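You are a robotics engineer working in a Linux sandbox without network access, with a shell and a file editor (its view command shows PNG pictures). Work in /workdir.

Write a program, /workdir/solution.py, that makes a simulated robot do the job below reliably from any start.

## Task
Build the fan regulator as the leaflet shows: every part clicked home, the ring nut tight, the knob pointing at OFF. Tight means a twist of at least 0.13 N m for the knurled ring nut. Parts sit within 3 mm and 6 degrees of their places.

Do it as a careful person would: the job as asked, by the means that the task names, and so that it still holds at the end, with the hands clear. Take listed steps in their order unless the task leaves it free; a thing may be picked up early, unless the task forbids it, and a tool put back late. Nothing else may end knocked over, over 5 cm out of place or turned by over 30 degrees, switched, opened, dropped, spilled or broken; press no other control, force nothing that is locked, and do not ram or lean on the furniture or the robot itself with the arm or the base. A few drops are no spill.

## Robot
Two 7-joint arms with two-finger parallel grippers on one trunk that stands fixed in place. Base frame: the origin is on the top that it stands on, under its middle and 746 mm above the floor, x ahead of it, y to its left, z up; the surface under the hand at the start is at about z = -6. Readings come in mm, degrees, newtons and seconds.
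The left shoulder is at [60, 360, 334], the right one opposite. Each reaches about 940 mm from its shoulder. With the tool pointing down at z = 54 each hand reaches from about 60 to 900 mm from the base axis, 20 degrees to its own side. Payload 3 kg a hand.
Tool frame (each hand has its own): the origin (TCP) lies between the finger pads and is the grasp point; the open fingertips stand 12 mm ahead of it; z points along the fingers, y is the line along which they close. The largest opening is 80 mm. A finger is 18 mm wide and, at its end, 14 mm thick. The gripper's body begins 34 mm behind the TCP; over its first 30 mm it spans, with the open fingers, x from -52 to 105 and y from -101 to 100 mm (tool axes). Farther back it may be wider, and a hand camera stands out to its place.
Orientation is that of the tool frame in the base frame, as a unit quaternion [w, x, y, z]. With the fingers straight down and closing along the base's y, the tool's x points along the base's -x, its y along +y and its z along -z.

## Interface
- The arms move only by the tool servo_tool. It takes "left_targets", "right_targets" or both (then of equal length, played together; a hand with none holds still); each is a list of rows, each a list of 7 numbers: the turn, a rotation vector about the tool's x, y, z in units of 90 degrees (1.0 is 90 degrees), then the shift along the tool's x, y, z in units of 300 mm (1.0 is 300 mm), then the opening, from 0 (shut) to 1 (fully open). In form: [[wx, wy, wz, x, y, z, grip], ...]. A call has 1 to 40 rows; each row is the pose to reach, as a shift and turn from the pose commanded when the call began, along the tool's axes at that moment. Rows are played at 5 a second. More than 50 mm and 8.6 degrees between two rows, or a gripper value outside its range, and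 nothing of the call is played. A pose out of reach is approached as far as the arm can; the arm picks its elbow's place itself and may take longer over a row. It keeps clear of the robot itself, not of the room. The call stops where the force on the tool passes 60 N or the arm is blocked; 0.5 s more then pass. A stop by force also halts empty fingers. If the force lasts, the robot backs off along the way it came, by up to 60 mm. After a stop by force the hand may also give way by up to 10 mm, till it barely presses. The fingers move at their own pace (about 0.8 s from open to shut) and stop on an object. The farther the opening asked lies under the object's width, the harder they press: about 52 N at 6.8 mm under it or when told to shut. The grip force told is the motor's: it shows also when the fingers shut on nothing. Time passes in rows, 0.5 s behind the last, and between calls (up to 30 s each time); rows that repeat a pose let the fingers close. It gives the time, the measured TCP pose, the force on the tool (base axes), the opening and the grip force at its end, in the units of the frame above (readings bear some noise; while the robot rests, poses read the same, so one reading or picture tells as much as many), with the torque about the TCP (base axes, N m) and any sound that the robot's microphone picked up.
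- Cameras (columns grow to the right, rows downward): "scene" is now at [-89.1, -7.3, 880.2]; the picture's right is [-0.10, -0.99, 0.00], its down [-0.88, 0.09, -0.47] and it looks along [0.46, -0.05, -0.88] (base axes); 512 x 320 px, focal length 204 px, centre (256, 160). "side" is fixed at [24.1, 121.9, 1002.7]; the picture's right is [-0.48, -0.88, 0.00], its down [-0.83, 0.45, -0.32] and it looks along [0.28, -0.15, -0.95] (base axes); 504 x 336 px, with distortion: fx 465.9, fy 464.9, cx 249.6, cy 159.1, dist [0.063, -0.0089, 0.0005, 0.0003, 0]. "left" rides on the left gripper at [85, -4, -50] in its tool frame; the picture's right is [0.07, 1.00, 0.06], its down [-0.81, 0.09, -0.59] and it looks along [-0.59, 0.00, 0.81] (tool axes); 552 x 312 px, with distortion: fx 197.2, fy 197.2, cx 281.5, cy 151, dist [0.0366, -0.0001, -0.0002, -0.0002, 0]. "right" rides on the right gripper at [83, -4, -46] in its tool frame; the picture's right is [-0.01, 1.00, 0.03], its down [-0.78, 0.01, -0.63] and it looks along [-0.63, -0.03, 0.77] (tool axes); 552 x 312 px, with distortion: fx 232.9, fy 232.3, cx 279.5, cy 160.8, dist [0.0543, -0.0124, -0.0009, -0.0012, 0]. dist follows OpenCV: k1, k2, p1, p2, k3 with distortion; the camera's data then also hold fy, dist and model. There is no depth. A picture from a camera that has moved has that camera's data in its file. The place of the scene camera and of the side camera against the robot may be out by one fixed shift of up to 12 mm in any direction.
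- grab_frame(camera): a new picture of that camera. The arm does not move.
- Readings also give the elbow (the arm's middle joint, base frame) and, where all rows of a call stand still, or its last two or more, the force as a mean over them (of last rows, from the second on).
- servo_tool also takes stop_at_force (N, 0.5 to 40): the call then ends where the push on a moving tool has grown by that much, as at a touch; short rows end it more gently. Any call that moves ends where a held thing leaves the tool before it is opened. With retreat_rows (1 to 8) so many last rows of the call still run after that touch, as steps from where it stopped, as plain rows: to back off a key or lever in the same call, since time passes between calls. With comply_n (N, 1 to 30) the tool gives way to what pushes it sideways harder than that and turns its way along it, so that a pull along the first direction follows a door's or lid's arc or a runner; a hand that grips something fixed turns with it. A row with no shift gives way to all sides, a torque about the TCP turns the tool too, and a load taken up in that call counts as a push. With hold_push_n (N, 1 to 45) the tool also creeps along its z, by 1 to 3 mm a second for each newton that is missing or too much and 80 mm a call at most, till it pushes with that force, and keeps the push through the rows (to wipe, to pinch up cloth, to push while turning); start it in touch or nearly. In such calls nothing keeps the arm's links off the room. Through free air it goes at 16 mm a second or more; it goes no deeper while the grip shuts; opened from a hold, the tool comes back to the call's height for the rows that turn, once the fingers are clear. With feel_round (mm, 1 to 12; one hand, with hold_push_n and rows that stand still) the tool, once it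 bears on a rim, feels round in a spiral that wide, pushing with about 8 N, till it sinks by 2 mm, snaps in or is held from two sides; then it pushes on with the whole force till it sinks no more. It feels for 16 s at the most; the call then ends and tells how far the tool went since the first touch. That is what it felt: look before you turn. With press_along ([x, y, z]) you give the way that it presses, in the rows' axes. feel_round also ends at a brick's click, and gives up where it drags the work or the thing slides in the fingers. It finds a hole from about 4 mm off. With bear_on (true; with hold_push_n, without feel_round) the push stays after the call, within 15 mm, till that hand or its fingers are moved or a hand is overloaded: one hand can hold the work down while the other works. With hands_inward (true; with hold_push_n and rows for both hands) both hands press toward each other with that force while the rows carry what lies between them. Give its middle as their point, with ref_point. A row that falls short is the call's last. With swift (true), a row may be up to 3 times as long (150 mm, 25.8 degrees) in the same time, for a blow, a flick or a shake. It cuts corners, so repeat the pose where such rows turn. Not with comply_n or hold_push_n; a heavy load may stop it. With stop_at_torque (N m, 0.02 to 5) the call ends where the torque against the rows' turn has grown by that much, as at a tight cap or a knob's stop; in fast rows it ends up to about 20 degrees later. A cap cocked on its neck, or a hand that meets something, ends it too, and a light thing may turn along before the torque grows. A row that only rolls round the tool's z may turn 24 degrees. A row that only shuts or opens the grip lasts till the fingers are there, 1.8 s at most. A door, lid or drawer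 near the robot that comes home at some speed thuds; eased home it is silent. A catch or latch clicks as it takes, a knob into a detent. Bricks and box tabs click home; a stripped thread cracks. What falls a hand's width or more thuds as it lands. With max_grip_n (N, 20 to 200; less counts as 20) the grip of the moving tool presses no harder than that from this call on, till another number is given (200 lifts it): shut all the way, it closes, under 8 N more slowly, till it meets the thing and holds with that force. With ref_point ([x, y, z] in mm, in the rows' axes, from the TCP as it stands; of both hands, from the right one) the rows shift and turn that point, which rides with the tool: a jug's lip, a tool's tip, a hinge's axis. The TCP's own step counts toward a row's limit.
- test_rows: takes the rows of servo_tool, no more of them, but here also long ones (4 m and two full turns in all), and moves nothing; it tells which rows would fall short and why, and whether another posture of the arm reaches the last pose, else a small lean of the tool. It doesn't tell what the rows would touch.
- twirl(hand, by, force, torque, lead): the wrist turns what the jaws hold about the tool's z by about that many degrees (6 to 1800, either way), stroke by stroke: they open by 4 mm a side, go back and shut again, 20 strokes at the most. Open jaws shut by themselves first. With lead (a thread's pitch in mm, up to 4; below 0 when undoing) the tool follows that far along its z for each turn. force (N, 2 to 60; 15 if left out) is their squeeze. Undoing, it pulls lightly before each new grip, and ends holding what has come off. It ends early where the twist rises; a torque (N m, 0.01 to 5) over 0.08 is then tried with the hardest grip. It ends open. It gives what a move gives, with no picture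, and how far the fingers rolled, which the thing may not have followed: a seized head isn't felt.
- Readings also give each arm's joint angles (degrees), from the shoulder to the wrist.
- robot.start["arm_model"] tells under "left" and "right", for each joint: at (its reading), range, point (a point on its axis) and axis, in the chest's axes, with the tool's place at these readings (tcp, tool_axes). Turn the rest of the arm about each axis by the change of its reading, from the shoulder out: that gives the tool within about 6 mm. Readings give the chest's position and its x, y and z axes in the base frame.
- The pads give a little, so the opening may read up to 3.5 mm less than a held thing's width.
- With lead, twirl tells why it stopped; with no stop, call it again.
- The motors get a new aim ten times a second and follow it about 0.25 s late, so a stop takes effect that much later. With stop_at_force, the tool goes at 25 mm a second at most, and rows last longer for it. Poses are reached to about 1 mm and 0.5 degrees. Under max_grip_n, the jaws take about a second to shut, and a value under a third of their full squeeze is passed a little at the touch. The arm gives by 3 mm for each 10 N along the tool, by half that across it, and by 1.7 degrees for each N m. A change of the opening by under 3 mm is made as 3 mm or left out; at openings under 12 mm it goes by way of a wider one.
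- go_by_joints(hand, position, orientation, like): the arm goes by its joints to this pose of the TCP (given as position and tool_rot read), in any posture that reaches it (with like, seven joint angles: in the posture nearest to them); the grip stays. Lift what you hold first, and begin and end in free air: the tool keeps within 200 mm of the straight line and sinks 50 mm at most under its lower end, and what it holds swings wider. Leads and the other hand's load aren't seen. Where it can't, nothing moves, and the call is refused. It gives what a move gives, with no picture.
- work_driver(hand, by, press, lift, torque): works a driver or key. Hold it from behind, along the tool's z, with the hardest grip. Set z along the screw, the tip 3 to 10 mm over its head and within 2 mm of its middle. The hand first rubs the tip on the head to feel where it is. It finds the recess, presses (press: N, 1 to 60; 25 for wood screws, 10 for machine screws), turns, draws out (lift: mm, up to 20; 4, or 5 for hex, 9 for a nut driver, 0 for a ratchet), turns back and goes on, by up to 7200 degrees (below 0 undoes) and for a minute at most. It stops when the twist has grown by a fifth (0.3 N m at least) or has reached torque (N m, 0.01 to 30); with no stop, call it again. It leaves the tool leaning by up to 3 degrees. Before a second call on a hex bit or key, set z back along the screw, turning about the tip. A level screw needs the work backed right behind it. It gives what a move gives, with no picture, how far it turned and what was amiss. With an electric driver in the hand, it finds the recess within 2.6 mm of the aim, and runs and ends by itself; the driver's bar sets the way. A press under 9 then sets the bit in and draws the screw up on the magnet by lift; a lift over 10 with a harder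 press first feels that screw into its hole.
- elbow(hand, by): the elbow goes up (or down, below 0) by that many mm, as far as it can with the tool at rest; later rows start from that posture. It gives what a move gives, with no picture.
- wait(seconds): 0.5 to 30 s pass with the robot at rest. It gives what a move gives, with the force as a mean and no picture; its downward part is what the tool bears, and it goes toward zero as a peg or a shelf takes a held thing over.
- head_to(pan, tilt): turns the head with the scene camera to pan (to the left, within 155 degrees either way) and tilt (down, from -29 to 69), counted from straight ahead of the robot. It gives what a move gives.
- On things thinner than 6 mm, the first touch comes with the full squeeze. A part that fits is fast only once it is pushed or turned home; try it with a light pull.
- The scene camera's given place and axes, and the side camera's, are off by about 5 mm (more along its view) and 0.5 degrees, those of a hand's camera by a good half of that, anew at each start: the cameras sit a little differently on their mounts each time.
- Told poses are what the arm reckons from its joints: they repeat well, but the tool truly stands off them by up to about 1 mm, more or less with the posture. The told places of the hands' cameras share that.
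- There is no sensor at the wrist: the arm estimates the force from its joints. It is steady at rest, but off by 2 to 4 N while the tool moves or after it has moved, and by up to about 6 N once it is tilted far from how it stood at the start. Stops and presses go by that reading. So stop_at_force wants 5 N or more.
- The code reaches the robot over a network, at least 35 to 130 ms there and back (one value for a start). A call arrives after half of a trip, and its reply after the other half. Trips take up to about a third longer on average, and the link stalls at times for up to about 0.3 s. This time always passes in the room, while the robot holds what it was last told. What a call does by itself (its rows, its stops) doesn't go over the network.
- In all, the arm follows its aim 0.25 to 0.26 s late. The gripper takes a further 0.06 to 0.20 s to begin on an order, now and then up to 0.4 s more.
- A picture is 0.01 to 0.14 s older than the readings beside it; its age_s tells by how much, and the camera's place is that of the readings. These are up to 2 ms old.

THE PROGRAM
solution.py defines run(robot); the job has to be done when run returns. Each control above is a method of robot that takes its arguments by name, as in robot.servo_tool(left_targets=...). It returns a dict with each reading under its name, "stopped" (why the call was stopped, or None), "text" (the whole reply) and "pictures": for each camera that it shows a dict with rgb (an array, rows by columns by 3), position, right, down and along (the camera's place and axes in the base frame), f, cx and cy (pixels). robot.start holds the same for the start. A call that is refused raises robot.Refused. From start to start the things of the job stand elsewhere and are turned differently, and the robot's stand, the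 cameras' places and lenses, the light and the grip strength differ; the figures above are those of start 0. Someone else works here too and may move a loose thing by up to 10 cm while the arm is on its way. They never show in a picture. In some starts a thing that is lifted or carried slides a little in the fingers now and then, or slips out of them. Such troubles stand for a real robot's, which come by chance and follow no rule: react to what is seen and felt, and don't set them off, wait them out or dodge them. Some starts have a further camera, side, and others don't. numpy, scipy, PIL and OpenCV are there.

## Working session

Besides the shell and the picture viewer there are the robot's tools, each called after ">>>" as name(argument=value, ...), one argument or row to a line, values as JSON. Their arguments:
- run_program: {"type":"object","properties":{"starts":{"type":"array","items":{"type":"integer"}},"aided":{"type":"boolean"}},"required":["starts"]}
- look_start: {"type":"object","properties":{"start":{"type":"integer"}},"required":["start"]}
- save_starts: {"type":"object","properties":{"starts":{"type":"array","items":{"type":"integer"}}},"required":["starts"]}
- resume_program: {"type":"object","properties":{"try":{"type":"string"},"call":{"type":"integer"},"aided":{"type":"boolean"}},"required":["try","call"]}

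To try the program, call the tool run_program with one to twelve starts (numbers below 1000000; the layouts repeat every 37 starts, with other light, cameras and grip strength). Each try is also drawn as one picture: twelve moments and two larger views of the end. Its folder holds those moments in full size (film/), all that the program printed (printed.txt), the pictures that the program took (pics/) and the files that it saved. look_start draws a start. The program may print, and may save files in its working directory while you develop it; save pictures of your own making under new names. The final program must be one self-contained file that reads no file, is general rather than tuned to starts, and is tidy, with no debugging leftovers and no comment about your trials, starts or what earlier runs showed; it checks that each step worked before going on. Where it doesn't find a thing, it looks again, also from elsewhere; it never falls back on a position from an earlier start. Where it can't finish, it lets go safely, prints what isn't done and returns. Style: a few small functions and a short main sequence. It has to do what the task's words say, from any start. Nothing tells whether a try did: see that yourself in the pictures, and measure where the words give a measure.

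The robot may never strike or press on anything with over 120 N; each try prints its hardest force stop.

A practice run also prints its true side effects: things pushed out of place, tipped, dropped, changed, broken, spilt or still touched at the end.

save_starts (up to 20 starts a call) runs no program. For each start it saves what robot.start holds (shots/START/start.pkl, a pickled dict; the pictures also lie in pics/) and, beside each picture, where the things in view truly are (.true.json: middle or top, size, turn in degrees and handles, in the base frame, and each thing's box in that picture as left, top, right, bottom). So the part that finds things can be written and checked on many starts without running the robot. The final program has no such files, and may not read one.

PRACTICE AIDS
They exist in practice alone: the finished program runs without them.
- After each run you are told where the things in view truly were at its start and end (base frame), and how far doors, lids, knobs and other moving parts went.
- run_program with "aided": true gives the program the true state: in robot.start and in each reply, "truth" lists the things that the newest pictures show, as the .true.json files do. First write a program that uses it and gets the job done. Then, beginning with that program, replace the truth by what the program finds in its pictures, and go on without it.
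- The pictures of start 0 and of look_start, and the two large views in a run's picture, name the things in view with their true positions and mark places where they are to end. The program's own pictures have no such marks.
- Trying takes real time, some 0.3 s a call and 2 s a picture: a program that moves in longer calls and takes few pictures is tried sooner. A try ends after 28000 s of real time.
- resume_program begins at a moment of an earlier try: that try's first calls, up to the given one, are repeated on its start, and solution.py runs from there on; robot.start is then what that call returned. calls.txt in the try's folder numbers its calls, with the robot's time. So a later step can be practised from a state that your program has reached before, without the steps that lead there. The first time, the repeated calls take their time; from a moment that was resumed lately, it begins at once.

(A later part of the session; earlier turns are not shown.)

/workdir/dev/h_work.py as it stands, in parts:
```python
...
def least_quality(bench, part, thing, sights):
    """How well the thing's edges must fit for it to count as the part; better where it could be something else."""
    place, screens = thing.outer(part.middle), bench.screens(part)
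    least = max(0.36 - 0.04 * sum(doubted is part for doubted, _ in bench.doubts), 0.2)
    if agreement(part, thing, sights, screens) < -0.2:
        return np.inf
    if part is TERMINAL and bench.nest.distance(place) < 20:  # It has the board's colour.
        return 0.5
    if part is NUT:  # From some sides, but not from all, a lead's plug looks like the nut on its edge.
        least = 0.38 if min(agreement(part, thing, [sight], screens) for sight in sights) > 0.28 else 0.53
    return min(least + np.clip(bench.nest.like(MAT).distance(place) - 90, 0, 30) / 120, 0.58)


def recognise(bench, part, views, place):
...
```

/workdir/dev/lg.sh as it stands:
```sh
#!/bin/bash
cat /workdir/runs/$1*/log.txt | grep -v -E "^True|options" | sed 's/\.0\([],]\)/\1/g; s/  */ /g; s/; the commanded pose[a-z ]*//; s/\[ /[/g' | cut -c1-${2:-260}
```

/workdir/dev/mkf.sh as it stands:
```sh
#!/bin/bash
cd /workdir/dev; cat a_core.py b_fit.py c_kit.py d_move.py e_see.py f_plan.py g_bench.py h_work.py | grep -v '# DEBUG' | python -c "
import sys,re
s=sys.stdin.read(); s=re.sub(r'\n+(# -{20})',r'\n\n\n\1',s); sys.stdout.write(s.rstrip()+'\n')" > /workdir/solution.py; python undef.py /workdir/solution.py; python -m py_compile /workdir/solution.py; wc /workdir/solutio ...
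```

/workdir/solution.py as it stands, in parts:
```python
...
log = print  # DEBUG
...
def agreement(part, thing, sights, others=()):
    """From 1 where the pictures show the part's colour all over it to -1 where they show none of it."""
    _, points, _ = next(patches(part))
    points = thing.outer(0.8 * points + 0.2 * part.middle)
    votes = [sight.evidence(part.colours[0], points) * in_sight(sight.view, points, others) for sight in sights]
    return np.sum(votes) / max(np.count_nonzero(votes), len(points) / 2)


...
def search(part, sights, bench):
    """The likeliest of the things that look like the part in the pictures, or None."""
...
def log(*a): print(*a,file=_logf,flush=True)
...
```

>>> run_program(
  starts=[3041,3045,3046,3047,3048,3050,3051,3052,3053,3054,3055,3056],
)

```text
start 3041: the program ran to its end; ended at 1830 s after 1105 calls; force stops 0; side effects: none; picture: runs/087_start3041/film.png
truly, at the start (base frame, mm): dial plate middle [400.0, -202.0, 20.0], turned 156.0 degrees; circuit board middle [426.0, 257.0, 21.0], turned -88.0 degrees; rotary switch middle [298.0, 304.0, 19.0], turned -173.0 degrees; large capacitor middle [295.0, 362.0, 12.0], turned -15.0 degrees; medium capacitor middle [350.0, 202.0, 11.0], turned -107.0 degrees; small capacitor middle [253.0, 89.0, 10.0], turned 178.0 degrees; ceramic resistor middle [272.0, 27.0, 11.0], turned 8.0 degrees; terminal block middle [335.0, 157.0, 11.0], turned -174.0 degrees; regulator cover middle [455.0, -52.0, 23.0], turned -56.0 degrees; knurled ring nut middle [227.0, -261.0, 6.0], turned -18.0 degrees; regulator knob middle [238.0, -152.0, 15.0], turned 0.0 degrees; fan regulator leaflet middle [610.0, 2.0, 128.0], turned -92.0 degrees; regulator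 base middle [371.0, 60.0, 16.0], turned -94.0 degrees; regulator kit board middle [362.0, 61.0, 7.0], turned -94.0 degrees
truly, at the end (base frame, mm): dial plate middle [372.0, 60.0, 45.0], turned -94.0 degrees; circuit board middle [372.0, 61.0, 21.0], turned -94.0 degrees; rotary switch middle [372.0, 61.0, 44.0], turned 86.0 degrees; large capacitor middle [373.0, 86.0, 29.0], turned 86.0 degrees; medium capacitor middle [375.0, 102.0, 28.0], turned 86.0 degrees; small capacitor middle [370.0, 38.0, 27.0], turned 85.0 degrees; ceramic resistor middle [369.0, 27.0, 27.0], turned 86.0 degrees; terminal block middle [368.0, 14.0, 27.0], turned 87.0 degrees; regulator cover middle [372.0, 61.0, 30.0], turned -94.0 degrees; knurled ring nut middle [372.0, 61.0, 51.0], turned -37.0 degrees; regulator knob middle [372.0, 61.0, 64.0], turned -96.0 degrees

start 3045: the program ran to its end; ended at 1706 s after 1022 calls; force stops 0; side effects: none; picture: runs/087_start3045/film.png
truly, at the start (base frame, mm): dial plate middle [363.0, -270.0, 23.0], turned 167.0 degrees; circuit board middle [414.0, 219.0, 24.0], turned 72.0 degrees; rotary switch middle [429.0, 316.0, 22.0], turned -64.0 degrees; large capacitor middle [267.0, -1.0, 15.0], turned -88.0 degrees; medium capacitor middle [318.0, 197.0, 14.0], turned -100.0 degrees; small capacitor middle [276.0, -290.0, 14.0], turned 31.0 degrees; ceramic resistor middle [437.0, -303.0, 2.0], turned -104.0 degrees; terminal block middle [441.0, 12.0, 14.0], turned -56.0 degrees; regulator cover middle [361.0, -135.0, 27.0], turned -86.0 degrees; knurled ring nut middle [190.0, -234.0, 13.0], turned -44.0 degrees; regulator knob middle [226.0, -115.0, 18.0], turned -152.0 degrees; fan regulator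 leaflet middle [590.0, -24.0, 130.0], turned -100.0 degrees
truly, at the end (base frame, mm): dial plate middle [348.0, 16.0, 50.0], turned -98.0 degrees; circuit board middle [348.0, 16.0, 24.0], turned -98.0 degrees; rotary switch middle [348.0, 16.0, 49.0], turned -99.0 degrees; large capacitor middle [352.0, 43.0, 33.0], turned -97.0 degrees; medium capacitor middle [354.0, 60.0, 32.0], turned 82.0 degrees; small capacitor middle [345.0, -7.0, 31.0], turned 83.0 degrees; ceramic resistor middle [343.0, -19.0, 31.0], turned -98.0 degrees; terminal block middle [341.0, -33.0, 31.0], turned 82.0 degrees; regulator cover middle [348.0, 16.0, 35.0], turned -98.0 degrees; knurled ring nut middle [348.0, 16.0, 56.0], turned 176.0 degrees; regulator knob middle [348.0, 16.0, 70.0], turned -97.0 degrees
A part popped loose and clicked home again.
A part popped loose and clicked home again.

start 3046: the program ran to its end; ended at 1623 s after 988 calls; force stops 0; side effects: none; picture: runs/087_start3046/film.png
truly, at the start (base frame, mm): dial plate middle [327.0, -275.0, 17.0], turned -169.0 degrees; circuit board middle [430.0, 211.0, 18.0], turned -119.0 degrees; rotary switch middle [400.0, 339.0, 16.0], turned 123.0 degrees; large capacitor middle [348.0, 277.0, 9.0], turned 146.0 degrees; medium capacitor middle [352.0, 146.0, 8.0], turned -66.0 degrees; small capacitor middle [255.0, -108.0, 7.0], turned -79.0 degrees; ceramic resistor middle [251.0, -61.0, 8.0], turned 2.0 degrees; terminal block middle [249.0, -315.0, 8.0], turned -114.0 degrees; regulator cover middle [337.0, -144.0, 20.0], turned -131.0 degrees; knurled ring nut middle [206.0, -256.0, 7.0], turned 172.0 degrees; regulator knob middle [163.0, -127.0, 6.0], turned -139.0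 degrees; fan regulator leaflet middle [585.0, -100.0, 124.0], turned -103.0 degrees; yellow link lead middle [418.0, 518.0, -6.0]; regulator base middle [345.0, 9.0, 13.0], turned -103.0 degrees; regulator kit board middle [335.0, 11.0, 3.0], turned -103.0 degrees
truly, at the end (base frame, mm): dial plate middle [344.0, 8.0, 44.0], turned -104.0 degrees; circuit board middle [344.0, 8.0, 18.0], turned -103.0 degrees; rotary switch middle [344.0, 8.0, 42.0], turned -103.0 degrees; large capacitor middle [350.0, 34.0, 27.0], turned 78.0 degrees; medium capacitor middle [354.0, 51.0, 26.0], turned -104.0 degrees; small capacitor middle [339.0, -15.0, 25.0], turned -103.0 degrees; ceramic resistor middle [336.0, -26.0, 25.0], turned -103.0 degrees; terminal block middle [334.0, -39.0, 25.0], turned -103.0 degrees; regulator cover middle [344.0, 8.0, 28.0], turned -103.0 degrees; knurled ring nut middle [344.0, 8.0, 50.0], turned -97.0 degrees; regulator knob middle [344.0, 8.0, 64.0], turned -104.0 degrees
Looking again: the knob is not where it seemed to be.

start 3047: the program ran to its end; ended at 1697 s after 1017 calls; force stops 0; side effects: none; picture: runs/087_start3047/film.png
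truly, at the start (base frame, mm): dial plate middle [405.0, -231.0, 22.0], turned -6.0 degrees; circuit board middle [342.0, 227.0, 23.0], turned 108.0 degrees; rotary switch middle [387.0, 260.0, 21.0], turned -174.0 degrees; large capacitor middle [192.0, 375.0, 4.0], turned 51.0 degrees; medium capacitor middle [430.0, 24.0, 14.0], turned 9.0 degrees; small capacitor middle [371.0, 150.0, 13.0], turned 50.0 degrees; ceramic resistor middle [173.0, -13.0, 2.0], turned 174.0 degrees; terminal block middle [349.0, -348.0, 3.0], turned 53.0 degrees; regulator cover middle [402.0, -112.0, 25.0], turned 103.0 degrees; knurled ring nut middle [299.0, -366.0, 2.0], turned -80.0 degrees; regulator knob middle [231.0, -196.0, 18.0], turned -1.0 degrees; fan regulator leaflet middle [580.0, 7.0, 131.0], turned -79.0 degrees
truly, at the end (base frame, mm): dial plate middle [327.0, 23.0, 48.0], turned -83.0 degrees; circuit board middle [327.0, 23.0, 23.0], turned -83.0 degrees; rotary switch middle [326.0, 23.0, 46.0], turned -83.0 degrees; large capacitor middle [324.0, 48.0, 31.0], turned 97.0 degrees; medium capacitor middle [321.0, 64.0, 30.0], turned 97.0 degrees; small capacitor middle [329.0, 0.0, 29.0], turned 95.0 degrees; ceramic resistor middle [331.0, -11.0, 30.0], turned 97.0 degrees; terminal block middle [332.0, -24.0, 30.0], turned 97.0 degrees; regulator cover middle [327.0, 23.0, 33.0], turned -83.0 degrees; knurled ring nut middle [326.0, 23.0, 53.0], turned -127.0 degrees; regulator knob middle [326.0, 23.0, 67.0], turned -82.0 degrees
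A part popped loose and clicked home again.

start 3048: the program ran to its end; ended at 1711 s after 994 calls; force stops 0; side effects: none; picture: runs/087_start3048/film.png
truly, at the start (base frame, mm): dial plate middle [363.0, -208.0, 19.0], turned 167.0 degrees; circuit board middle [389.0, 277.0, 20.0], turned 95.0 degrees; rotary switch middle [261.0, 144.0, 18.0], turned 81.0 degrees; large capacitor middle [317.0, 368.0, 11.0], turned -27.0 degrees; medium capacitor middle [442.0, 100.0, 10.0], turned -28.0 degrees; small capacitor middle [255.0, -48.0, 9.0], turned -114.0 degrees; ceramic resistor middle [264.0, 72.0, 9.0], turned -18.0 degrees; terminal block middle [321.0, 165.0, 10.0], turned -8.0 degrees; regulator cover middle [375.0, -98.0, 22.0], turned 94.0 degrees; knurled ring nut middle [251.0, -243.0, 9.0], turned -54.0 degrees; regulator knob middle [220.0, 21.0, 14.0], turned 133.0 degrees; fan regulator leaflet middle [584.0, 93.0, 126.0], turned -90.0 degrees
truly, at the end (base frame, mm): dial plate middle [331.0, 73.0, 45.0], turned -95.0 degrees; circuit board middle [331.0, 73.0, 20.0], turned -95.0 degrees; rotary switch middle [331.0, 73.0, 44.0], turned 85.0 degrees; large capacitor middle [333.0, 100.0, 28.0], turned -95.0 degrees; medium capacitor middle [335.0, 117.0, 27.0], turned 85.0 degrees; small capacitor middle [329.0, 50.0, 26.0], turned 85.0 degrees; ceramic resistor middle [328.0, 38.0, 27.0], turned -95.0 degrees; terminal block middle [327.0, 25.0, 27.0], turned 86.0 degrees; regulator cover middle [331.0, 73.0, 30.0], turned -95.0 degrees; knurled ring nut middle [331.0, 73.0, 51.0], turned -34.0 degrees; regulator knob middle [331.0, 73.0, 65.0], turned -96.0 degrees

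start 3050: the program ran to its end; ended at 1784 s after 1045 calls; force stops 0; side effects: none; picture: runs/087_start3050/film.png
truly, at the start (base frame, mm): dial plate middle [342.0, -216.0, 21.0], turned 169.0 degrees; circuit board middle [414.0, 256.0, 22.0], turned -117.0 degrees; rotary switch middle [183.0, 87.0, 9.0], turned -56.0 degrees; large capacitor middle [272.0, 116.0, 14.0], turned -177.0 degrees; medium capacitor middle [397.0, 169.0, 13.0], turned -90.0 degrees; small capacitor middle [324.0, 172.0, 12.0], turned -135.0 degrees; ceramic resistor middle [295.0, -330.0, 1.0], turned 130.0 degrees; terminal block middle [144.0, -121.0, 1.0], turned -54.0 degrees; regulator cover middle [317.0, -106.0, 24.0], turned 86.0 degrees; knurled ring nut middle [151.0, -260.0, 0.0], turned 36.0 degrees; regulator knob middle [251.0, -52.0, 16.0], turned -80.0 degrees; fan regulator leaflet middle [595.0, 57.0, 129.0], turned -101.0 degrees; regulator base middle [340.0, 62.0, 17.0], turned -99.0 degrees; regulator kit board middle [330.0, 64.0, 8.0], turned -99.0 degrees
truly, at the end (base frame, mm): dial plate middle [340.0, 62.0, 47.0], turned -102.0 degrees; circuit board middle [340.0, 62.0, 22.0], turned -100.0 degrees; rotary switch middle [340.0, 62.0, 46.0], turned 80.0 degrees; large capacitor middle [345.0, 87.0, 30.0], turned -100.0 degrees; medium capacitor middle [348.0, 104.0, 29.0], turned -100.0 degrees; small capacitor middle [336.0, 40.0, 29.0], turned 79.0 degrees; ceramic resistor middle [334.0, 28.0, 29.0], turned -100.0 degrees; terminal block middle [332.0, 15.0, 29.0], turned -99.0 degrees; regulator cover middle [340.0, 62.0, 32.0], turned -100.0 degrees; knurled ring nut middle [340.0, 62.0, 53.0], turned 28.0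 degrees; regulator knob middle [340.0, 62.0, 66.0], turned -99.0 degrees
A part popped loose and clicked home again.

start 3051: the program ran to its end; ended at 1793 s after 1064 calls; force stops 1, the hardest at 60 N; side effects: none; picture: runs/087_start3051/film.png
truly, at the start (base frame, mm): dial plate middle [433.0, -81.0, 18.0], turned 162.0 degrees; circuit board middle [338.0, 369.0, 19.0], turned 98.0 degrees; rotary switch middle [188.0, 133.0, 6.0], turned -21.0 degrees; large capacitor middle [210.0, 449.0, 10.0], turned -34.0 degrees; medium capacitor middle [468.0, 116.0, -2.0], turned 143.0 degrees; small capacitor middle [401.0, 277.0, 9.0], turned -44.0 degrees; ceramic resistor middle [376.0, -218.0, -2.0], turned 3.0 degrees; terminal block middle [235.0, 165.0, 10.0], turned -128.0 degrees; regulator cover middle [403.0, -6.0, 21.0], turned 19.0 degrees; regulator knob middle [274.0, -18.0, 13.0], turned 173.0 degrees; fan regulator leaflet middle [592.0, 218.0, 126.0], turned -81.0 degrees; yellow link lead middle [376.0, -331.0, -4.0]; regulator base middle [339.0, 168.0, 14.0], turned -80.0 degrees; yellow link plug middle [343.0, -387.0, -2.0], turned 98.0 degrees; regulator kit board middle [330.0, 166.0, 5.0], turned -80.0 degrees; yellow link plug middle [285.0, -352.0, -1.0], turned 110.0 degrees
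truly, at the end (base frame, mm): dial plate middle [339.0, 168.0, 43.0], turned -80.0 degrees; circuit board middle [339.0, 168.0, 19.0], turned -80.0 degrees; rotary switch middle [340.0, 168.0, 42.0], turned -80.0 degrees; large capacitor middle [335.0, 193.0, 27.0], turned -80.0 degrees; medium capacitor middle [332.0, 209.0, 26.0], turned -80.0 degrees; small capacitor middle [343.0, 146.0, 25.0], turned -80.0 degrees; ceramic resistor middle [345.0, 134.0, 26.0], turned 100.0 degrees; terminal block middle [348.0, 122.0, 26.0], turned -81.0 degrees; regulator cover middle [339.0, 168.0, 29.0], turned -80.0 degrees; regulator knob middle [340.0, 168.0, 62.0], turned -79.0 degrees
Looking again: the small capacitor is not where it seemed to be.
A part popped loose and clicked home again.

start 3052: the program ran to its end; ended at 1672 s after 1012 calls; force stops 0; side effects: none; picture: runs/087_start3052/film.png
truly, at the start (base frame, mm): dial plate middle [372.0, -157.0, 22.0], turned 165.0 degrees; circuit board middle [458.0, 314.0, 23.0], turned 89.0 degrees; rotary switch middle [397.0, 345.0, 21.0], turned -51.0 degrees; large capacitor middle [513.0, 368.0, 14.0], turned 147.0 degrees; medium capacitor middle [338.0, 163.0, 13.0], turned 75.0 degrees; small capacitor middle [461.0, 80.0, 12.0], turned -108.0 degrees; ceramic resistor middle [228.0, -71.0, 13.0], turned -3.0 degrees; terminal block middle [306.0, 184.0, 13.0], turned -137.0 degrees; regulator cover middle [368.0, -19.0, 25.0], turned 79.0 degrees; knurled ring nut middle [162.0, -205.0, 1.0], turned 96.0 degrees; regulator knob middle [222.0, -26.0, 17.0], turned 42.0 degrees; fan regulator leaflet middle [618.0, 58.0, 130.0], turned -100.0 degrees; yellow link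 lead middle [413.0, 610.0, -1.0]; regulator base middle [380.0, 122.0, 18.0], turned -102.0 degrees; regulator kit board middle [371.0, 124.0, 8.0], turned -102.0 degrees
truly, at the end (base frame, mm): dial plate middle [380.0, 121.0, 48.0], turned -102.0 degrees; circuit board middle [381.0, 121.0, 23.0], turned -102.0 degrees; rotary switch middle [381.0, 121.0, 46.0], turned -103.0 degrees; large capacitor middle [386.0, 147.0, 31.0], turned -102.0 degrees; medium capacitor middle [390.0, 163.0, 30.0], turned -101.0 degrees; small capacitor middle [376.0, 99.0, 29.0], turned -103.0 degrees; ceramic resistor middle [373.0, 87.0, 30.0], turned -102.0 degrees; terminal block middle [371.0, 74.0, 30.0], turned -102.0 degrees; regulator cover middle [381.0, 121.0, 33.0], turned -102.0 degrees; knurled ring nut middle [381.0, 121.0, 54.0], turned 54.0 degrees; regulator knob middle [381.0, 121.0, 67.0], turned -102.0 degrees
A part popped loose and clicked home again.

start 3053: the program ran to its end; ended at 1844 s after 1150 calls; force stops 0; side effects: none; picture: runs/087_start3053/film.png
truly, at the start (base frame, mm): dial plate middle [436.0, -256.0, 18.0], turned 5.0 degrees; circuit board middle [374.0, 243.0, 19.0], turned 127.0 degrees; rotary switch middle [219.0, 23.0, 8.0], turned -158.0 degrees; large capacitor middle [231.0, 318.0, 10.0], turned 66.0 degrees; medium capacitor middle [451.0, 136.0, 9.0], turned 20.0 degrees; small capacitor middle [455.0, -304.0, 8.0], turned 105.0 degrees; ceramic resistor middle [260.0, -200.0, 9.0], turned 120.0 degrees; terminal block middle [419.0, 124.0, 9.0], turned -63.0 degrees; regulator cover middle [397.0, -146.0, 21.0], turned -45.0 degrees; knurled ring nut middle [255.0, -291.0,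 8.0], turned 101.0 degrees; regulator knob middle [235.0, -60.0, 13.0], turned -93.0 degrees; fan regulator leaflet middle [606.0, 89.0, 125.0], turned -85.0 degrees; yellow link plug middle [302.0, -468.0, -3.0], turned 62.0 degrees; yellow link lead middle [374.0, -519.0, -6.0]; regulator base middle [358.0, 22.0, 14.0], turned -85.0 degrees; yellow link plug middle [304.0, -519.0, -3.0], turned 60.0 degrees
truly, at the end (base frame, mm): dial plate middle [436.0, -256.0, 18.0], turned 5.0 degrees; circuit board middle [359.0, 23.0, 19.0], turned -85.0 degrees; rotary switch middle [120.0, 19.0, 2.0], turned -2.0 degrees; large capacitor middle [231.0, 318.0, 10.0], turned 66.0 degrees; medium capacitor middle [451.0, 136.0, 9.0], turned 20.0 degrees; small capacitor middle [455.0, -304.0, 8.0], turned 105.0 degrees; ceramic resistor middle [260.0, -200.0, 9.0], turned 120.0 degrees; terminal block middle [419.0, 124.0, 9.0], turned -63.0 degrees; regulator cover middle [397.0, -146.0, 21.0], turned -45.0 degrees; knurled ring nut middle [255.0, -291.0, 8.0], turned 101.0 degrees; regulator knob middle [235.0, -60.0, 13.0], turned -93.0 degrees
Looking again: the rotary switch is not where it seemed to be.
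Looking again: the rotary switch is not where it seemed to be.
Looking again: the rotary switch is not where it seemed to be.
Looking again: the rotary switch is not where it seemed to be.
Looking again: the rotary switch is not where it seemed to be.
Looking again: the rotary switch is not where it seemed to be.
Looking again: the rotary switch is not where it seemed to be.
Looking again: the rotary switch is not where it seemed to be.
Looking again: the rotary switch is not in sight.
Looking again: the rotary switch is not in sight.
Looking again: the rotary switch is not in sight.
Looking again: the rotary switch is not in sight.
Looking again: the rotary switch is not in sight.
Looking again: the rotary switch is not in sight.
Looking again: the rotary switch is not in sight.
Looking again: the rotary switch is not in sight.
Looking again: the rotary switch is not in sight.
Looking again: the rotary switch is not in sight.
Looking again: the rotary switch is not in sight.
Looking again: the rotary switch is not in sight.
Stopped: the rotary switch could not be fitted. Not fitted: rotary switch, small capacitor, medium capacitor, large capacitor, terminal block, ceramic resistor, cover, dial plate, ring nut, knob

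start 3054: the program ran to its end; ended at 1843 s after 1110 calls; force stops 0; side effects: none; picture: runs/087_start3054/film.png
truly, at the start (base frame, mm): dial plate middle [405.0, -137.0, 23.0], turned -178.0 degrees; circuit board middle [336.0, 365.0, 24.0], turned 122.0 degrees; rotary switch middle [253.0, 138.0, 22.0], turned 87.0 degrees; large capacitor middle [351.0, 462.0, 15.0], turned -89.0 degrees; medium capacitor middle [337.0, 27.0, 14.0], turned 64.0 degrees; small capacitor middle [415.0, 250.0, 13.0], turned 19.0 degrees; ceramic resistor middle [466.0, -178.0, 13.0], turned -3.0 degrees; terminal block middle [197.0, -21.0, 8.0], turned 166.0 degrees; regulator cover middle [405.0, 122.0, 26.0], turned -89.0 degrees; knurled ring nut middle [233.0, -130.0, 13.0], turned 20.0 degrees; regulator knob middle [168.0, 50.0, 6.0], turned -170.0 degrees; fan regulator leaflet middle [558.0, 104.0, 129.0], turned -84.0 degrees; regulator base middle [323.0, 142.0, 19.0], turned -83.0 degrees; regulator kit board middle [313.0, 141.0, 9.0], turned -83.0 degrees; yellow link lead middle [352.0, -388.0, -1.0]; yellow link plug middle [303.0, -379.0, 2.0], turned 121.0 degrees
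truly, at the end (base frame, mm): dial plate middle [323.0, 142.0, 50.0], turned -84.0 degrees; circuit board middle [323.0, 142.0, 24.0], turned -83.0 degrees; rotary switch middle [323.0, 142.0, 48.0], turned 97.0 degrees; large capacitor middle [319.0, 169.0, 32.0], turned 98.0 degrees; medium capacitor middle [317.0, 187.0, 31.0], turned 98.0 degrees; small capacitor middle [326.0, 119.0, 30.0], turned 98.0 degrees; ceramic resistor middle [327.0, 106.0, 31.0], turned -83.0 degrees; terminal block middle [329.0, 93.0, 31.0], turned 97.0 degrees; regulator cover middle [323.0, 142.0, 34.0], turned -83.0 degrees; knurled ring nut middle [323.0, 142.0, 56.0], turned 177.0 degrees; regulator knob middle [323.0, 142.0, 70.0], turned -83.0 degrees
Looking again: the part slipped out.
Looking again: the part did not come up with the hand.

start 3055: the program ran to its end; ended at 1584 s after 947 calls; force stops 0; side effects: none; picture: runs/087_start3055/film.png
truly, at the start (base frame, mm): dial plate middle [384.0, -179.0, 22.0], turned 163.0 degrees; circuit board middle [440.0, 302.0, 23.0], turned -89.0 degrees; rotary switch middle [230.0, -93.0, 21.0], turned -133.0 degrees; large capacitor middle [294.0, 426.0, 14.0], turned 67.0 degrees; medium capacitor middle [325.0, -126.0, 13.0], turned -135.0 degrees; small capacitor middle [396.0, 244.0, 12.0], turned -164.0 degrees; ceramic resistor middle [465.0, -243.0, 1.0], turned 70.0 degrees; terminal block middle [294.0, 92.0, 13.0], turned 4.0 degrees; regulator cover middle [421.0, -57.0, 25.0], turned 53.0 degrees; knurled ring nut middle [172.0, -176.0, 0.0], turned 156.0 degrees; regulator knob middle [199.0, -46.0, 5.0], turned -101.0 degrees; fan regulator leaflet middle [620.0, 83.0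, 129.0], turned -100.0 degrees; regulator base middle [370.0, 102.0, 18.0], turned -98.0 degrees; regulator kit board middle [360.0, 103.0, 8.0], turned -98.0 degrees; yellow link lead middle [257.0, -375.0, 0.0]
truly, at the end (base frame, mm): dial plate middle [369.0, 101.0, 48.0], turned -99.0 degrees; circuit board middle [370.0, 102.0, 23.0], turned -99.0 degrees; rotary switch middle [370.0, 102.0, 47.0], turned 81.0 degrees; large capacitor middle [373.0, 127.0, 31.0], turned -98.0 degrees; medium capacitor middle [376.0, 145.0, 30.0], turned -98.0 degrees; small capacitor middle [366.0, 79.0, 29.0], turned 81.0 degrees; ceramic resistor middle [364.0, 67.0, 30.0], turned 82.0 degrees; terminal block middle [362.0, 54.0, 30.0], turned 82.0 degrees; regulator cover middle [370.0, 102.0, 33.0], turned -99.0 degrees; knurled ring nut middle [370.0, 102.0, 54.0], turned 49.0 degrees; regulator knob middle [370.0, 102.0, 68.0], turned -98.0 degrees
Looking again: the knob is not where it seemed to be.

start 3056: the program ran to its end; ended at 1561 s after 922 calls; force stops 0; side effects: none; picture: runs/087_start3056/film.png
truly, at the start (base frame, mm): dial plate middle [420.0, -314.0, 23.0], turned -14.0 degrees; circuit board middle [395.0, 172.0, 24.0], turned 92.0 degrees; rotary switch middle [288.0, 273.0, 22.0], turned -161.0 degrees; large capacitor middle [195.0, 217.0, 4.0], turned 160.0 degrees; medium capacitor middle [299.0, 188.0, 14.0], turned 123.0 degrees; small capacitor middle [369.0, -194.0, 14.0], turned 152.0 degrees; ceramic resistor middle [366.0, -284.0, 14.0], turned 147.0 degrees; terminal block middle [367.0, -381.0, 14.0], turned -101.0 degrees; regulator cover middle [456.0, -18.0, 26.0], turned -85.0 degrees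; knurled ring nut middle [292.0, -347.0, 13.0], turned -76.0 degrees; regulator knob middle [222.0, -129.0, 12.0], turned -67.0 degrees; fan regulator leaflet middle [611.0, 53.0, 130.0], turned -89.0 degrees; regulator base middle [363.0, -40.0, 19.0], turned -89.0 degrees; regulator kit board middle [353.0, -40.0, 10.0], turned -89.0 degrees; yellow link lead middle [336.0, -540.0, 0.0]
truly, at the end (base frame, mm): dial plate middle [363.0, -39.0, 50.0], turned -89.0 degrees; circuit board middle [363.0, -40.0, 24.0], turned -89.0 degrees; rotary switch middle [363.0, -40.0, 48.0], turned 91.0 degrees; large capacitor middle [363.0, -13.0, 33.0], turned 91.0 degrees; medium capacitor middle [363.0, 4.0, 32.0], turned 91.0 degrees; small capacitor middle [364.0, -63.0, 31.0], turned 91.0 degrees; ceramic resistor middle [364.0, -75.0, 31.0], turned 91.0 degrees; terminal block middle [364.0, -89.0, 31.0], turned -89.0 degrees; regulator cover middle [363.0, -40.0, 34.0], turned -89.0 degrees; knurled ring nut middle [363.0, -40.0, 56.0], turned 69.0 degrees; regulator knob middle [363.0, -40.0, 70.0], turned -90.0 degrees
A part popped loose and clicked home again.
```

```bash
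cd /workdir; dev/lg.sh 087_start3053 200 | grep -v "stock [a-qs-z]\|stock ri\|ELBOW" | head -70; for s in 3045 3047 3050 3051 3052 3056; do echo == $s; dev/lg.sh 087_start$s 170 | grep -E "^[a-z ]+ t[0-9]+ call|pop" | grep -B1 pop | grep -v "^--" | head -6; done
```

```text
mat q0.49 [356.57 22.45 8.12] leaflet q0.56 [603.29 88.02 168.32] {}
calibrated left 10 q0.50 [358.57 23.24 4.37] 0.993 [-4.51 3.02 3.27] {}
calibrated right 10 q0.55 [358.16 23.12 4.1 ] 0.999 [-1.07 -2.82 2.93] {}
leaflet [605.74 89.68 164.25]
 stock rotary switch [0.6, 0.11, 0.05, 0.01] @[218.2 23.4 7.1] tilt 83
circuit board t137 call 95
 locate ['r20', 'r22'] q0.80 a0.85 @[373.5 243.6 18.5] tilt 0
 picked right tilt 15->15 cost -7.4 FINAL w 47.0/48.0 t189 call 111
 load 23 q0.81/0.81 [-0.11 0.03 -0.13] [-0. 0. 0.1] @[357.1 23.3 62.7] tilt 0
 host 1 q0.53/0.53 [-0.2 -0.4] [0.1]
 touch [-0.4 0.6 1.3] [-0.9 -0.6 2.4] 24 @[358.2 23.1 19.1] tilt 0
 press 32.4/8 32.0/37 30.8/43 [-2.6 -5. ] snap
 inspect 25 q0.84/0.84 [0.4 0.6 -0.5] [0.1 0.1 0.1] snap @[358.5 23.7 18.6] tilt 0
 host 3 q0.84/0.84 [0.4 0.6] [0.1]
 FITTED seated
rotary switch t230 call 141
 locate ['r28', 'r30'] q0.00 a0.00 none
 FAILED the rotary switch is not where it seemed to be t243 call 150
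 host 3 q0.82/0.82 [-0. 0.1] [0.]
 untwist right [61. -17. -35. 70. -12. 124. 21.] 
 stock rotary switch [0.12, 0.07, 0.24, 0.01] @[119.9 19. 2.7] tilt 107
 locate ['l42', 'l44'] q0.33 a0.99 @[119.4 19.3 2.2] tilt 107
 FAILED the rotary switch is not where it seemed to be t330 call 206
 host 3 q0.82/0.82 [-0. 0.] [0.]
 untwist left [-10. -13. 15. 69. 4. 123. 6.] 
 stock rotary switch [0.15, 0.1, 0.11] @[434.3 -262.3 43.4] tilt 0
 locate ['r56', 'r58'] q0.18 a0.24 @[442.9 -255.6 40.3] tilt 0
 FAILED the rotary switch is not where it seemed to be t419 call 265
 host 3 q0.82/0.82 [0. -0.] [-0.1]
 untwist right [47. -15. -26. 70. -8. 123. 17.] UNWIND ODD [18.5 -2.3 -7.8 48.5 -0.7 133.7 10.3]
 stock rotary switch [0.03, 0.05, 0.12, 0.01] @[120.3 19.5 3.6] tilt 107
 locate ['l70', 'l72'] q0.35 a0.99 @[119.7 19.3 2.3] tilt 107
 FAILED the rotary switch is not where it seemed to be t504 call 312
 untwist left [-34. -16. 31. 69. 9. 124. 1.] 
 host 3 q0.79/0.79 [-0.1 -0.1] [0.1]
 stock rotary switch [0.06, 0.06] @[439.6 -253.5 43.4] tilt 0
 locate ['r84', 'r86'] q0.14 a0.07 @[437.8 -254.7 40.3] tilt 0
 FAILED the rotary switch is not where it seemed to be t628 call 394
 host 3 q0.89/0.89 [0.1 0.1] [-0.1]
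 untwist right [46. -14. -26. 70. -7. 123. 17.] 
 stock rotary switch [0.03, 0.03, 0.06] @[119.9 19.2 2.7] tilt 105
 untwist left [-20. -14. 22. 69. 6. 123. 4.] 
 locate ['l98', 'l100'] q0.40 a0.98 @[119.6 19.5 1.8] tilt 108
 FAILED the rotary switch is not where it seemed to be t739 call 454
 host 3 q0.81/0.81 [-0. -0.1] [0.1]
 untwist left [-25. -14. 25. 69. 7. 123. 4.] UNWIND ODD [-0.2 -2.2 9.4 48.2 0.7 133.9 9.8]
 stock rotary switch [0.02, 0.02, 0.03] @[119.7 19.3 2.3] tilt 107
 locate ['r112', 'r114'] q0.42 a0.99 @[119.6 19.5 1.6] tilt 107
 FAILED the rotary switch is not where it seemed to be t839 call 511
 host 3 q0.88/0.88 [-0. -0.1] [-0.]
 untwist right [60. -16. -35. 69. -11. 124. 20.] UNWIND ODD [18.6 -1.8 -8. 47.7 -0.5 134.1 10.3]
 stock rotary switch [0.01, 0.03, 0.01] @[437.1 -252.3 42.4] tilt 0
 locate ['l126', 'l128'] q0.00 a0.00 none
 FAILED the rotary switch is not where it seemed to be t931 call 568
 host 3 q0.79/0.79 [-0. -0.] [0.]
 untwist left [48. -15. -26. 70. -8. 123. 17.] UNWIND ODD [19.6 -2.1 -8.9 48.2 -0.6 133.9 10.4]
 stock rotary switch [0.02, 0.02, 0.01] none
 FAILED the rotary switch is not in sight t980 call 612
 host 3 q0.84/0.84 [-0.1 0.2] [-0.1]
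 stock rotary switch [0.01, 0.01, 0] none
 FAILED the rotary switch is not in sight t1057 call 658
 host 3 q0.76/0.76 [0.1 -0.1] [-0.]
 untwist left [-28. -14. 27. 69. 8. 124. 3.] 
 stock rotary switch [0.01, 0.02, 0.01] none
 FAILED the rotary switch is not in sight t1126 call 702
 host 3 q0.79/0.79 [-0. 0.1] [0.]
 untwist right [40. -13. -22. 69. -6. 124. 16.] 
 stock rotary switch [0.02, 0.02, 0.01] none
 FAILED the rotary switch is not in sight t1204 call 752
 host 3 q0.79/0.79 [0.1 0.1] [-0.]
== 3045
circuit board t131 call 85
 press 34.5/4 34.1/28 33.8/32 [2. -3.3] snap pop
 inspect 25 q0.86/0.86 [0.5 0.1 0.9] [0.2 0.1 -0.1] snap pop @[347.4 16.5 25. ] tilt 0
 press 41.1/6 41.1/6 40.1/9 [0.6 0.6] snap pop snap
ring nut t1314 call 812
 stroke [0.7 0.06 -0.19] [-1.6 -1.3 7.7] 21.8 [4.5 39.4 -36.8 -124. ] pop 139 None
== 3047
ring nut t1270 call 782
 stroke [-0.8 0.42 -0.13] [-4.7 2.5 8.9] 20.7 [-5.3 49.1 -46. -117. ] pop 131 None
 stroke [-0.4 0.22 -0.02] [-1.5 3.2 7.9] 20.4 [-4.6 48.3 -46.7 -116.5] pop snap 132 None
 stroke [-0.2 -0.28 -0.5 ] [-3.9 -0.9 7.3] 19.6 [-4.3 47.9 -45.8 -117.2] pop snap 133 None
 stroke [-0.3 0.12 -0.49] [-3.4 1.1 12.7] 20.7 [-4. 47.5 -45.8 -117.4] pop snap 134 None
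 stroke [-0.5 0.12 0.32] [-1.8 0. 7.2] 20.4 [-3.7 47.3 -45.6 -117. ] pop snap 135 None
== 3050
ring nut t1272 call 774
 stroke [0.26 -0.33 0.12] [-1.4 5. 8.1] 19.7 [24. 19.5 -15.7 -138.4] pop 130 None
 stroke [0.46 0.17 -0.05] [-2.2 -1.5 2. ] 20.7 [21.9 21. -17.5 -137.7] pop snap 131 None
 stroke [0.06 0.17 -0.02] [-0.4 1.2 3.2] 21.1 [19.7 23. -20.2 -135.7] pop snap 132 None
 stroke [0.16 -0.23 -0.19] [3.3 1.1 1.7] 19.7 [17. 25.1 -21.7 -134. ] pop snap 133 None
 stroke [0.66 -0.53 -0.26] [-0.5 2.9 5.5] 20.7 [14.6 27.1 -24.3 -132.2] pop snap 134 None
== 3051
ring nut t1277 call 773
 stroke [-0.02 -0.07 -0.6 ] [0. 0.4 3.7] 20.2 [75.4 -12.9 13.9 51. ] pop 153 None
 twirl 80.0 [-0.02 -0.07 0.4 ] [0.4 0.6 0.9] -2.0 pop snap 154 None
 stroke [1.08 0.03 -0.8 ] [4.9 -2.9 4.1] 19.6 [88. -25.5 27.2 41.6] pop snap 155 None
 twirl 2.0 t rose to the torque asked for [0.48 -0.47 0. ] [0.9 -0.2 1.2] -6.4 pop snap 156 None
 twirl 11.0 t rose to the torque asked for [0.18 0.83 0. ] [-0.2 -0.8 0.3] -5.6 pop snap 157 None
== 3052
ring nut t1230 call 776
 stroke [0.01 -0.14 0.12] [-0.6 -4.3 5.2] 20.8 [6.5 25.8 -20.1 -135.6] pop 130 None
 stroke [0.71 -0.14 0.05] [-1.6 -3.8 6.7] 21.8 [3.4 28.3 -22.7 -133.4] pop snap 131 None
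 stroke [0.21 -0.64 -0.11] [-1.5 -0.2 7.1] 20.5 [0.3 30.9 -25.6 -131.3] pop snap 132 None
 stroke [0.11 -0.24 0.12] [0.8 -4.6 5.4] 21.1 [-2.6 33.2 -27.7 -130.1] pop snap 133 None
 stroke [-0.39 -0.44 0.06] [-1.6 0.4 7.2] 21.4 [-4.1 34.3 -29.4 -128.4] pop snap 134 None
== 3056
ring nut t1007 call 615
 stroke [-0.13 -0.15 -1.16] [-0.2 2.1 2.5] 20.8 [3.2 44.8 -46.7 -117.1] pop 127 None
 twirl 80.0 [0.77 -0.25 -0.46] [0.5 1.2 1. ] 40.9 pop snap 128 None
 stroke [0.47 -0.35 0.44] [1. 2.5 5.3] 21.7 [3.3 44.7 -46.4 -117.1] pop snap 129 None
 twirl 2.0 t rose to the torque asked for [0.47 0.65 -0.16] [0.4 -0.1 0.4] 27.7 pop snap 130 None
 twirl 30.0 t rose to the torque asked for [0.57 0.05 -0.06] [1.1 0. 0.5] 33.4 pop snap 131 None
```

View /workdir/runs/087_start3053/film.png

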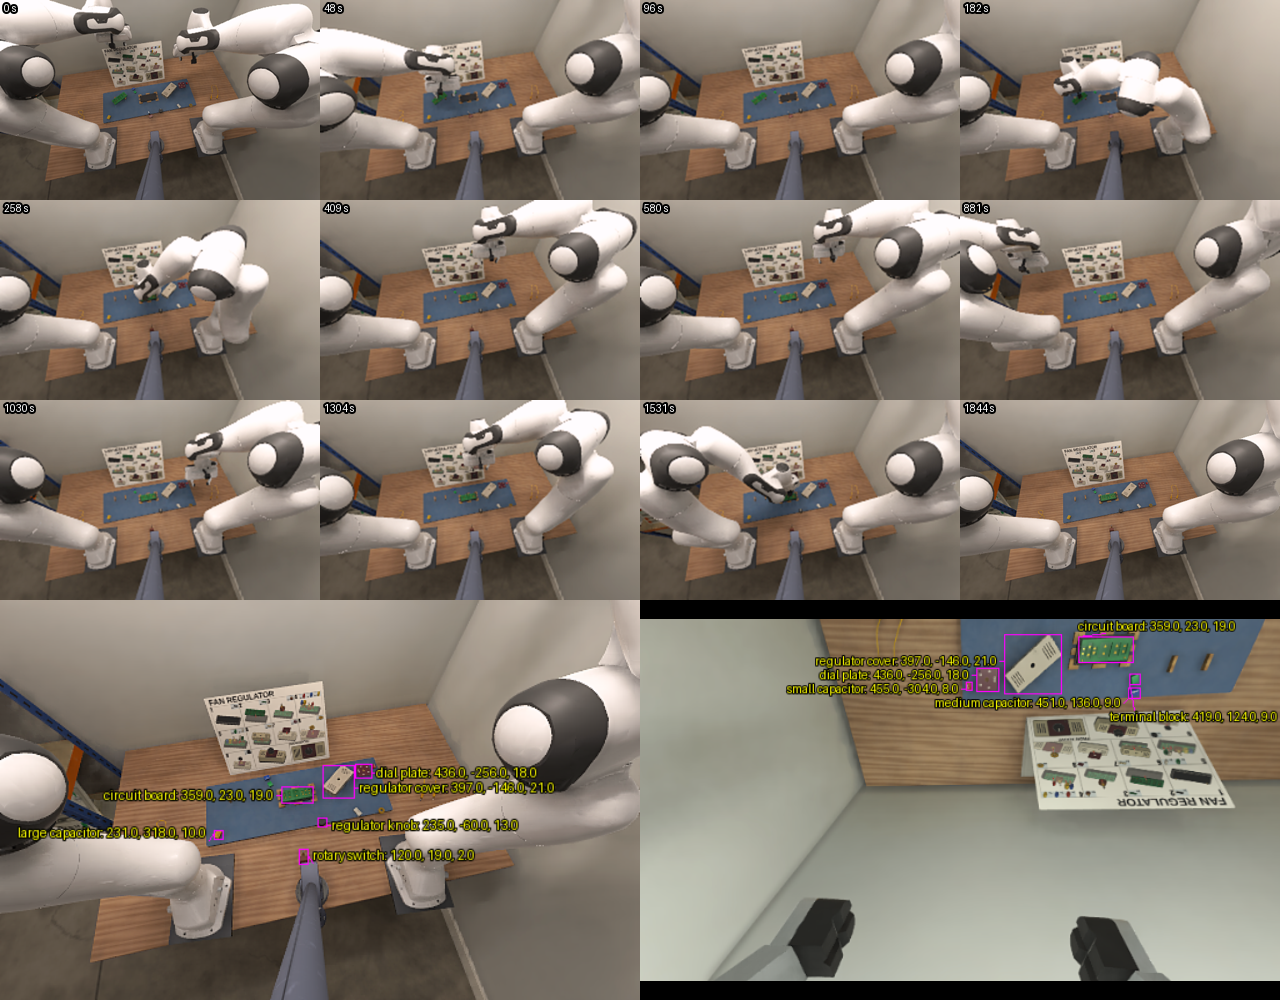

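```bash
cd /workdir/dev; python3 - <<'EOF'
s=open('h_work.py').read()
s=s.replace('''    if agreement(part, thing, sights, screens) < -0.2:
        return np.inf
''','''    likeness = agreement(part, thing, sights, screens)
    if likeness < -0.2:
        return np.inf
''')
s=s.replace('''else 0.53
    return min(least''','''else 0.53
    elif likeness > 0.9:
        return least
    return min(least''')
open('h_work.py','w').write(s)
EOF
./mkf.sh; awk 'length>120' ../solution.py; sed -n '/^def least_quality/,/^def recognise/p' ../solution.py
```

```text
 1763 10813 84824 /workdir/solution.py
def least_quality(bench, part, thing, sights):
    """How well the thing's edges must fit for it to count as the part; better where it could be something else."""
    place, screens = thing.outer(part.middle), bench.screens(part)
    least = max(0.36 - 0.04 * sum(doubted is part for doubted, _ in bench.doubts), 0.2)
    likeness = agreement(part, thing, sights, screens)
    if likeness < -0.2:
        return np.inf
    if part is TERMINAL and bench.nest.distance(place) < 20:  # It has the board's colour.
        return 0.5
    if part is NUT:  # From some sides, but not from all, a lead's plug looks like the nut on its edge.
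        least = 0.38 if min(agreement(part, thing, [sight], screens) for sight in sights) > 0.28 else 0.53
    elif likeness > 0.9:
        return least
    return min(least + np.clip(bench.nest.like(MAT).distance(place) - 90, 0, 30) / 120, 0.58)


def recognise(bench, part, views, place):
```

>>> run_program(
  starts=[3053],
)

```text
start 3053: the program ran to its end; ended at 1813 s after 1108 calls; force stops 0; side effects: none; picture: runs/088_start3053/film.png
truly, at the start (base frame, mm): dial plate middle [436.0, -256.0, 18.0], turned 5.0 degrees; circuit board middle [374.0, 243.0, 19.0], turned 127.0 degrees; rotary switch middle [219.0, 23.0, 8.0], turned -158.0 degrees; large capacitor middle [231.0, 318.0, 10.0], turned 66.0 degrees; medium capacitor middle [451.0, 136.0, 9.0], turned 20.0 degrees; small capacitor middle [455.0, -304.0, 8.0], turned 105.0 degrees; ceramic resistor middle [260.0, -200.0, 9.0], turned 120.0 degrees; terminal block middle [419.0, 124.0, 9.0], turned -63.0 degrees; regulator cover middle [397.0, -146.0, 21.0], turned -45.0 degrees; knurled ring nut middle [255.0, -291.0, 8.0], turned 101.0 degrees; regulator knob middle [235.0, -60.0, 13.0], turned -93.0 degrees; fan regulator leaflet middle [606.0, 89.0, 125.0], turned -85.0 degrees; yellow link plug middle [302.0, -468.0, -3.0], turned 62.0 degrees; yellow link lead middle [374.0, -519.0, -6.0]; regulator base middle [358.0, 22.0, 14.0], turned -85.0 degrees; yellow link plug middle [304.0, -519.0, -3.0], turned 60.0 degrees
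truly, at the end (base frame, mm): dial plate middle [358.0, 23.0, 45.0], turned -86.0 degrees; circuit board middle [359.0, 23.0, 19.0], turned -86.0 degrees; rotary switch middle [358.0, 23.0, 44.0], turned 94.0 degrees; large capacitor middle [357.0, 50.0, 28.0], turned -85.0 degrees; medium capacitor middle [355.0, 68.0, 27.0], turned 94.0 degrees; ceramic resistor middle [361.0, -14.0, 26.0], turned -86.0 degrees; terminal block middle [362.0, -27.0, 26.0], turned 95.0 degrees; regulator cover middle [359.0, 23.0, 29.0], turned -86.0 degrees; knurled ring nut middle [358.0, 23.0, 51.0], turned 112.0 degrees; regulator knob middle [358.0, 23.0, 66.0], turned -85.0 degrees
Looking again: the rotary switch is not where it seemed to be.
Looking again: the rotary switch is not where it seemed to be.
Looking again: the rotary switch is not where it seemed to be.
A part popped loose and clicked home again.
```

```bash
cd /workdir; cp solution.py dev/old/final88.py; python3 /tmp/unused.py solution.py; cd runs; python3 - <<'EOF'
import glob,re
for f in sorted(glob.glob('0*/log.txt')):
    L=open(f).read().split('\n')
    for i,l in enumerate(L[:-1]):
        m=re.search(r'locate .* q([\d.]+) a(-?[\d.]+)',l)
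        if m and float(m.group(2))>0.7 and 'is not where' in L[i+1]:
            print(f[:14],re.sub(' +',' ',l)[:90],'|',L[i+1][8:32])
EOF
```

```text
long fit 32
030_start15/lo  locate ['r59', 'r61'] q0.52 a1.00 err [ 0.1 0. -0.9] tilt 90/90 | the rotary switch is not
030_start6/log  locate ['l159', 'l161'] q0.19 a0.96 err [ 51.1 -267.9 -31.5] tilt 180/8 | the ring nut is not wher
030_start6/log  locate ['r187', 'r189'] q0.16 a1.00 err [ 51.9 -264.9 -30.5] tilt 0/8 yaw -150 | the ring nut is not wher
030_start6/log  locate ['l215', 'l217'] q0.18 a0.99 err [ 50.2 -267.5 -30.2] tilt 180/8 | the ring nut is not wher
030_start6/log  locate ['r257', 'r259'] q0.17 a0.99 err [ 52.2 -265.6 -30.3] tilt 0/8 yaw -68 | the ring nut is not wher
038_start45/lo  locate ['l20', 'l22'] q0.37 a0.74 err [192.4 766.3 4.2] tilt 103/0 | the ring nut is not wher
045_start25/lo  locate ['r53', 'r55'] q0.34 a0.94 err [ 2.4 -0.5 2.4] tilt 90/107 | the rotary switch is not
045_start36/lo  locate ['l146', 'l148'] q0.32 a0.94 err [ 0.7 0.5 -0.6] tilt 0/0 yaw 1 | the knob is not where it
051_start1011/  locate ['l51', 'l53'] q0.21 a0.77 @[ 334.1 -272.2 40.5] tilt 0 | the rotary switch is not
051_start1011/  locate ['l79', 'l81'] q0.21 a0.88 @[ 325. -278.9 36.9] tilt 0 | the rotary switch is not
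053_start36/lo  locate ['l155', 'l157'] q0.33 a0.94 err [-0. 0.1 -0.8] tilt 0/0 yaw 2 | the knob is not where it
055_start1016/  locate ['r171', 'r173'] q0.36 a0.94 @[274.6 -17. 13. ] tilt 0 | the knob is not where it
056_start1035/  locate ['r190', 'r192'] q0.36 a0.94 @[266.2 -14.8 11.5] tilt 0 | the knob is not where it
071_start2013/  locate ['r123', 'r125'] q0.35 a0.74 @[ 193.4 -492.8 2.3] tilt 92 | the ring nut is not wher
071_start2013/  locate ['l137', 'l139'] q0.17 a1.00 @[ 361.6 -284.7 20.3] tilt 0 | the ring nut is not wher
071_start2013/  locate ['l151', 'l153'] q0.17 a0.91 @[ 362.7 -280.1 18.8] tilt 0 | the ring nut is not wher
071_start2013/  locate ['l179', 'l181'] q0.17 a1.00 @[ 360.4 -276.8 19.4] tilt 0 | the ring nut is not wher
071_start2013/  locate ['l222', 'l224'] q0.18 a0.94 @[ 360.1 -273. 19.2] tilt 0 | the ring nut is not wher
071_start2013/  locate ['r307', 'r309'] q0.12 a0.92 @[298.4 320.2 7.5] tilt 0 | the ring nut is not wher
071_start2013/  locate ['l321', 'l323'] q0.19 a1.00 @[ 231.1 -250.4 7.2] tilt 0 | the ring nut is not wher
071_start2015/  locate ['l134', 'l136'] q0.36 a0.76 @[340.2 408.9 13.1] tilt 100 | the ring nut is not wher
071_start2015/  locate ['r148', 'r150'] q0.17 a0.77 @[425.8 -93.3 16.3] tilt 20 | the ring nut is not wher
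071_start2015/  locate ['l162', 'l164'] q0.14 a1.00 @[429.9 -88.6 18.7] tilt 0 | the ring nut is not wher
072_start2017/  locate ['r28', 'r30'] q0.30 a0.92 @[213.5 20.9 6.6] tilt 90 | the rotary switch is not
073_start2034/  locate ['r162', 'r164'] q0.33 a0.72 @[ 276.1 -489. -0.5] tilt 76 | the ring nut is not wher
087_start3053/  locate ['l42', 'l44'] q0.33 a0.99 @[119.4 19.3 2.2] tilt 107 | the rotary switch is not
087_start3053/  locate ['l70', 'l72'] q0.35 a0.99 @[119.7 19.3 2.3] tilt 107 | the rotary switch is not
087_start3053/  locate ['l98', 'l100'] q0.40 a0.98 @[119.6 19.5 1.8] tilt 108 | the rotary switch is not
087_start3053/  locate ['r112', 'r114'] q0.42 a0.99 @[119.6 19.5 1.6] tilt 107 | the rotary switch is not
```

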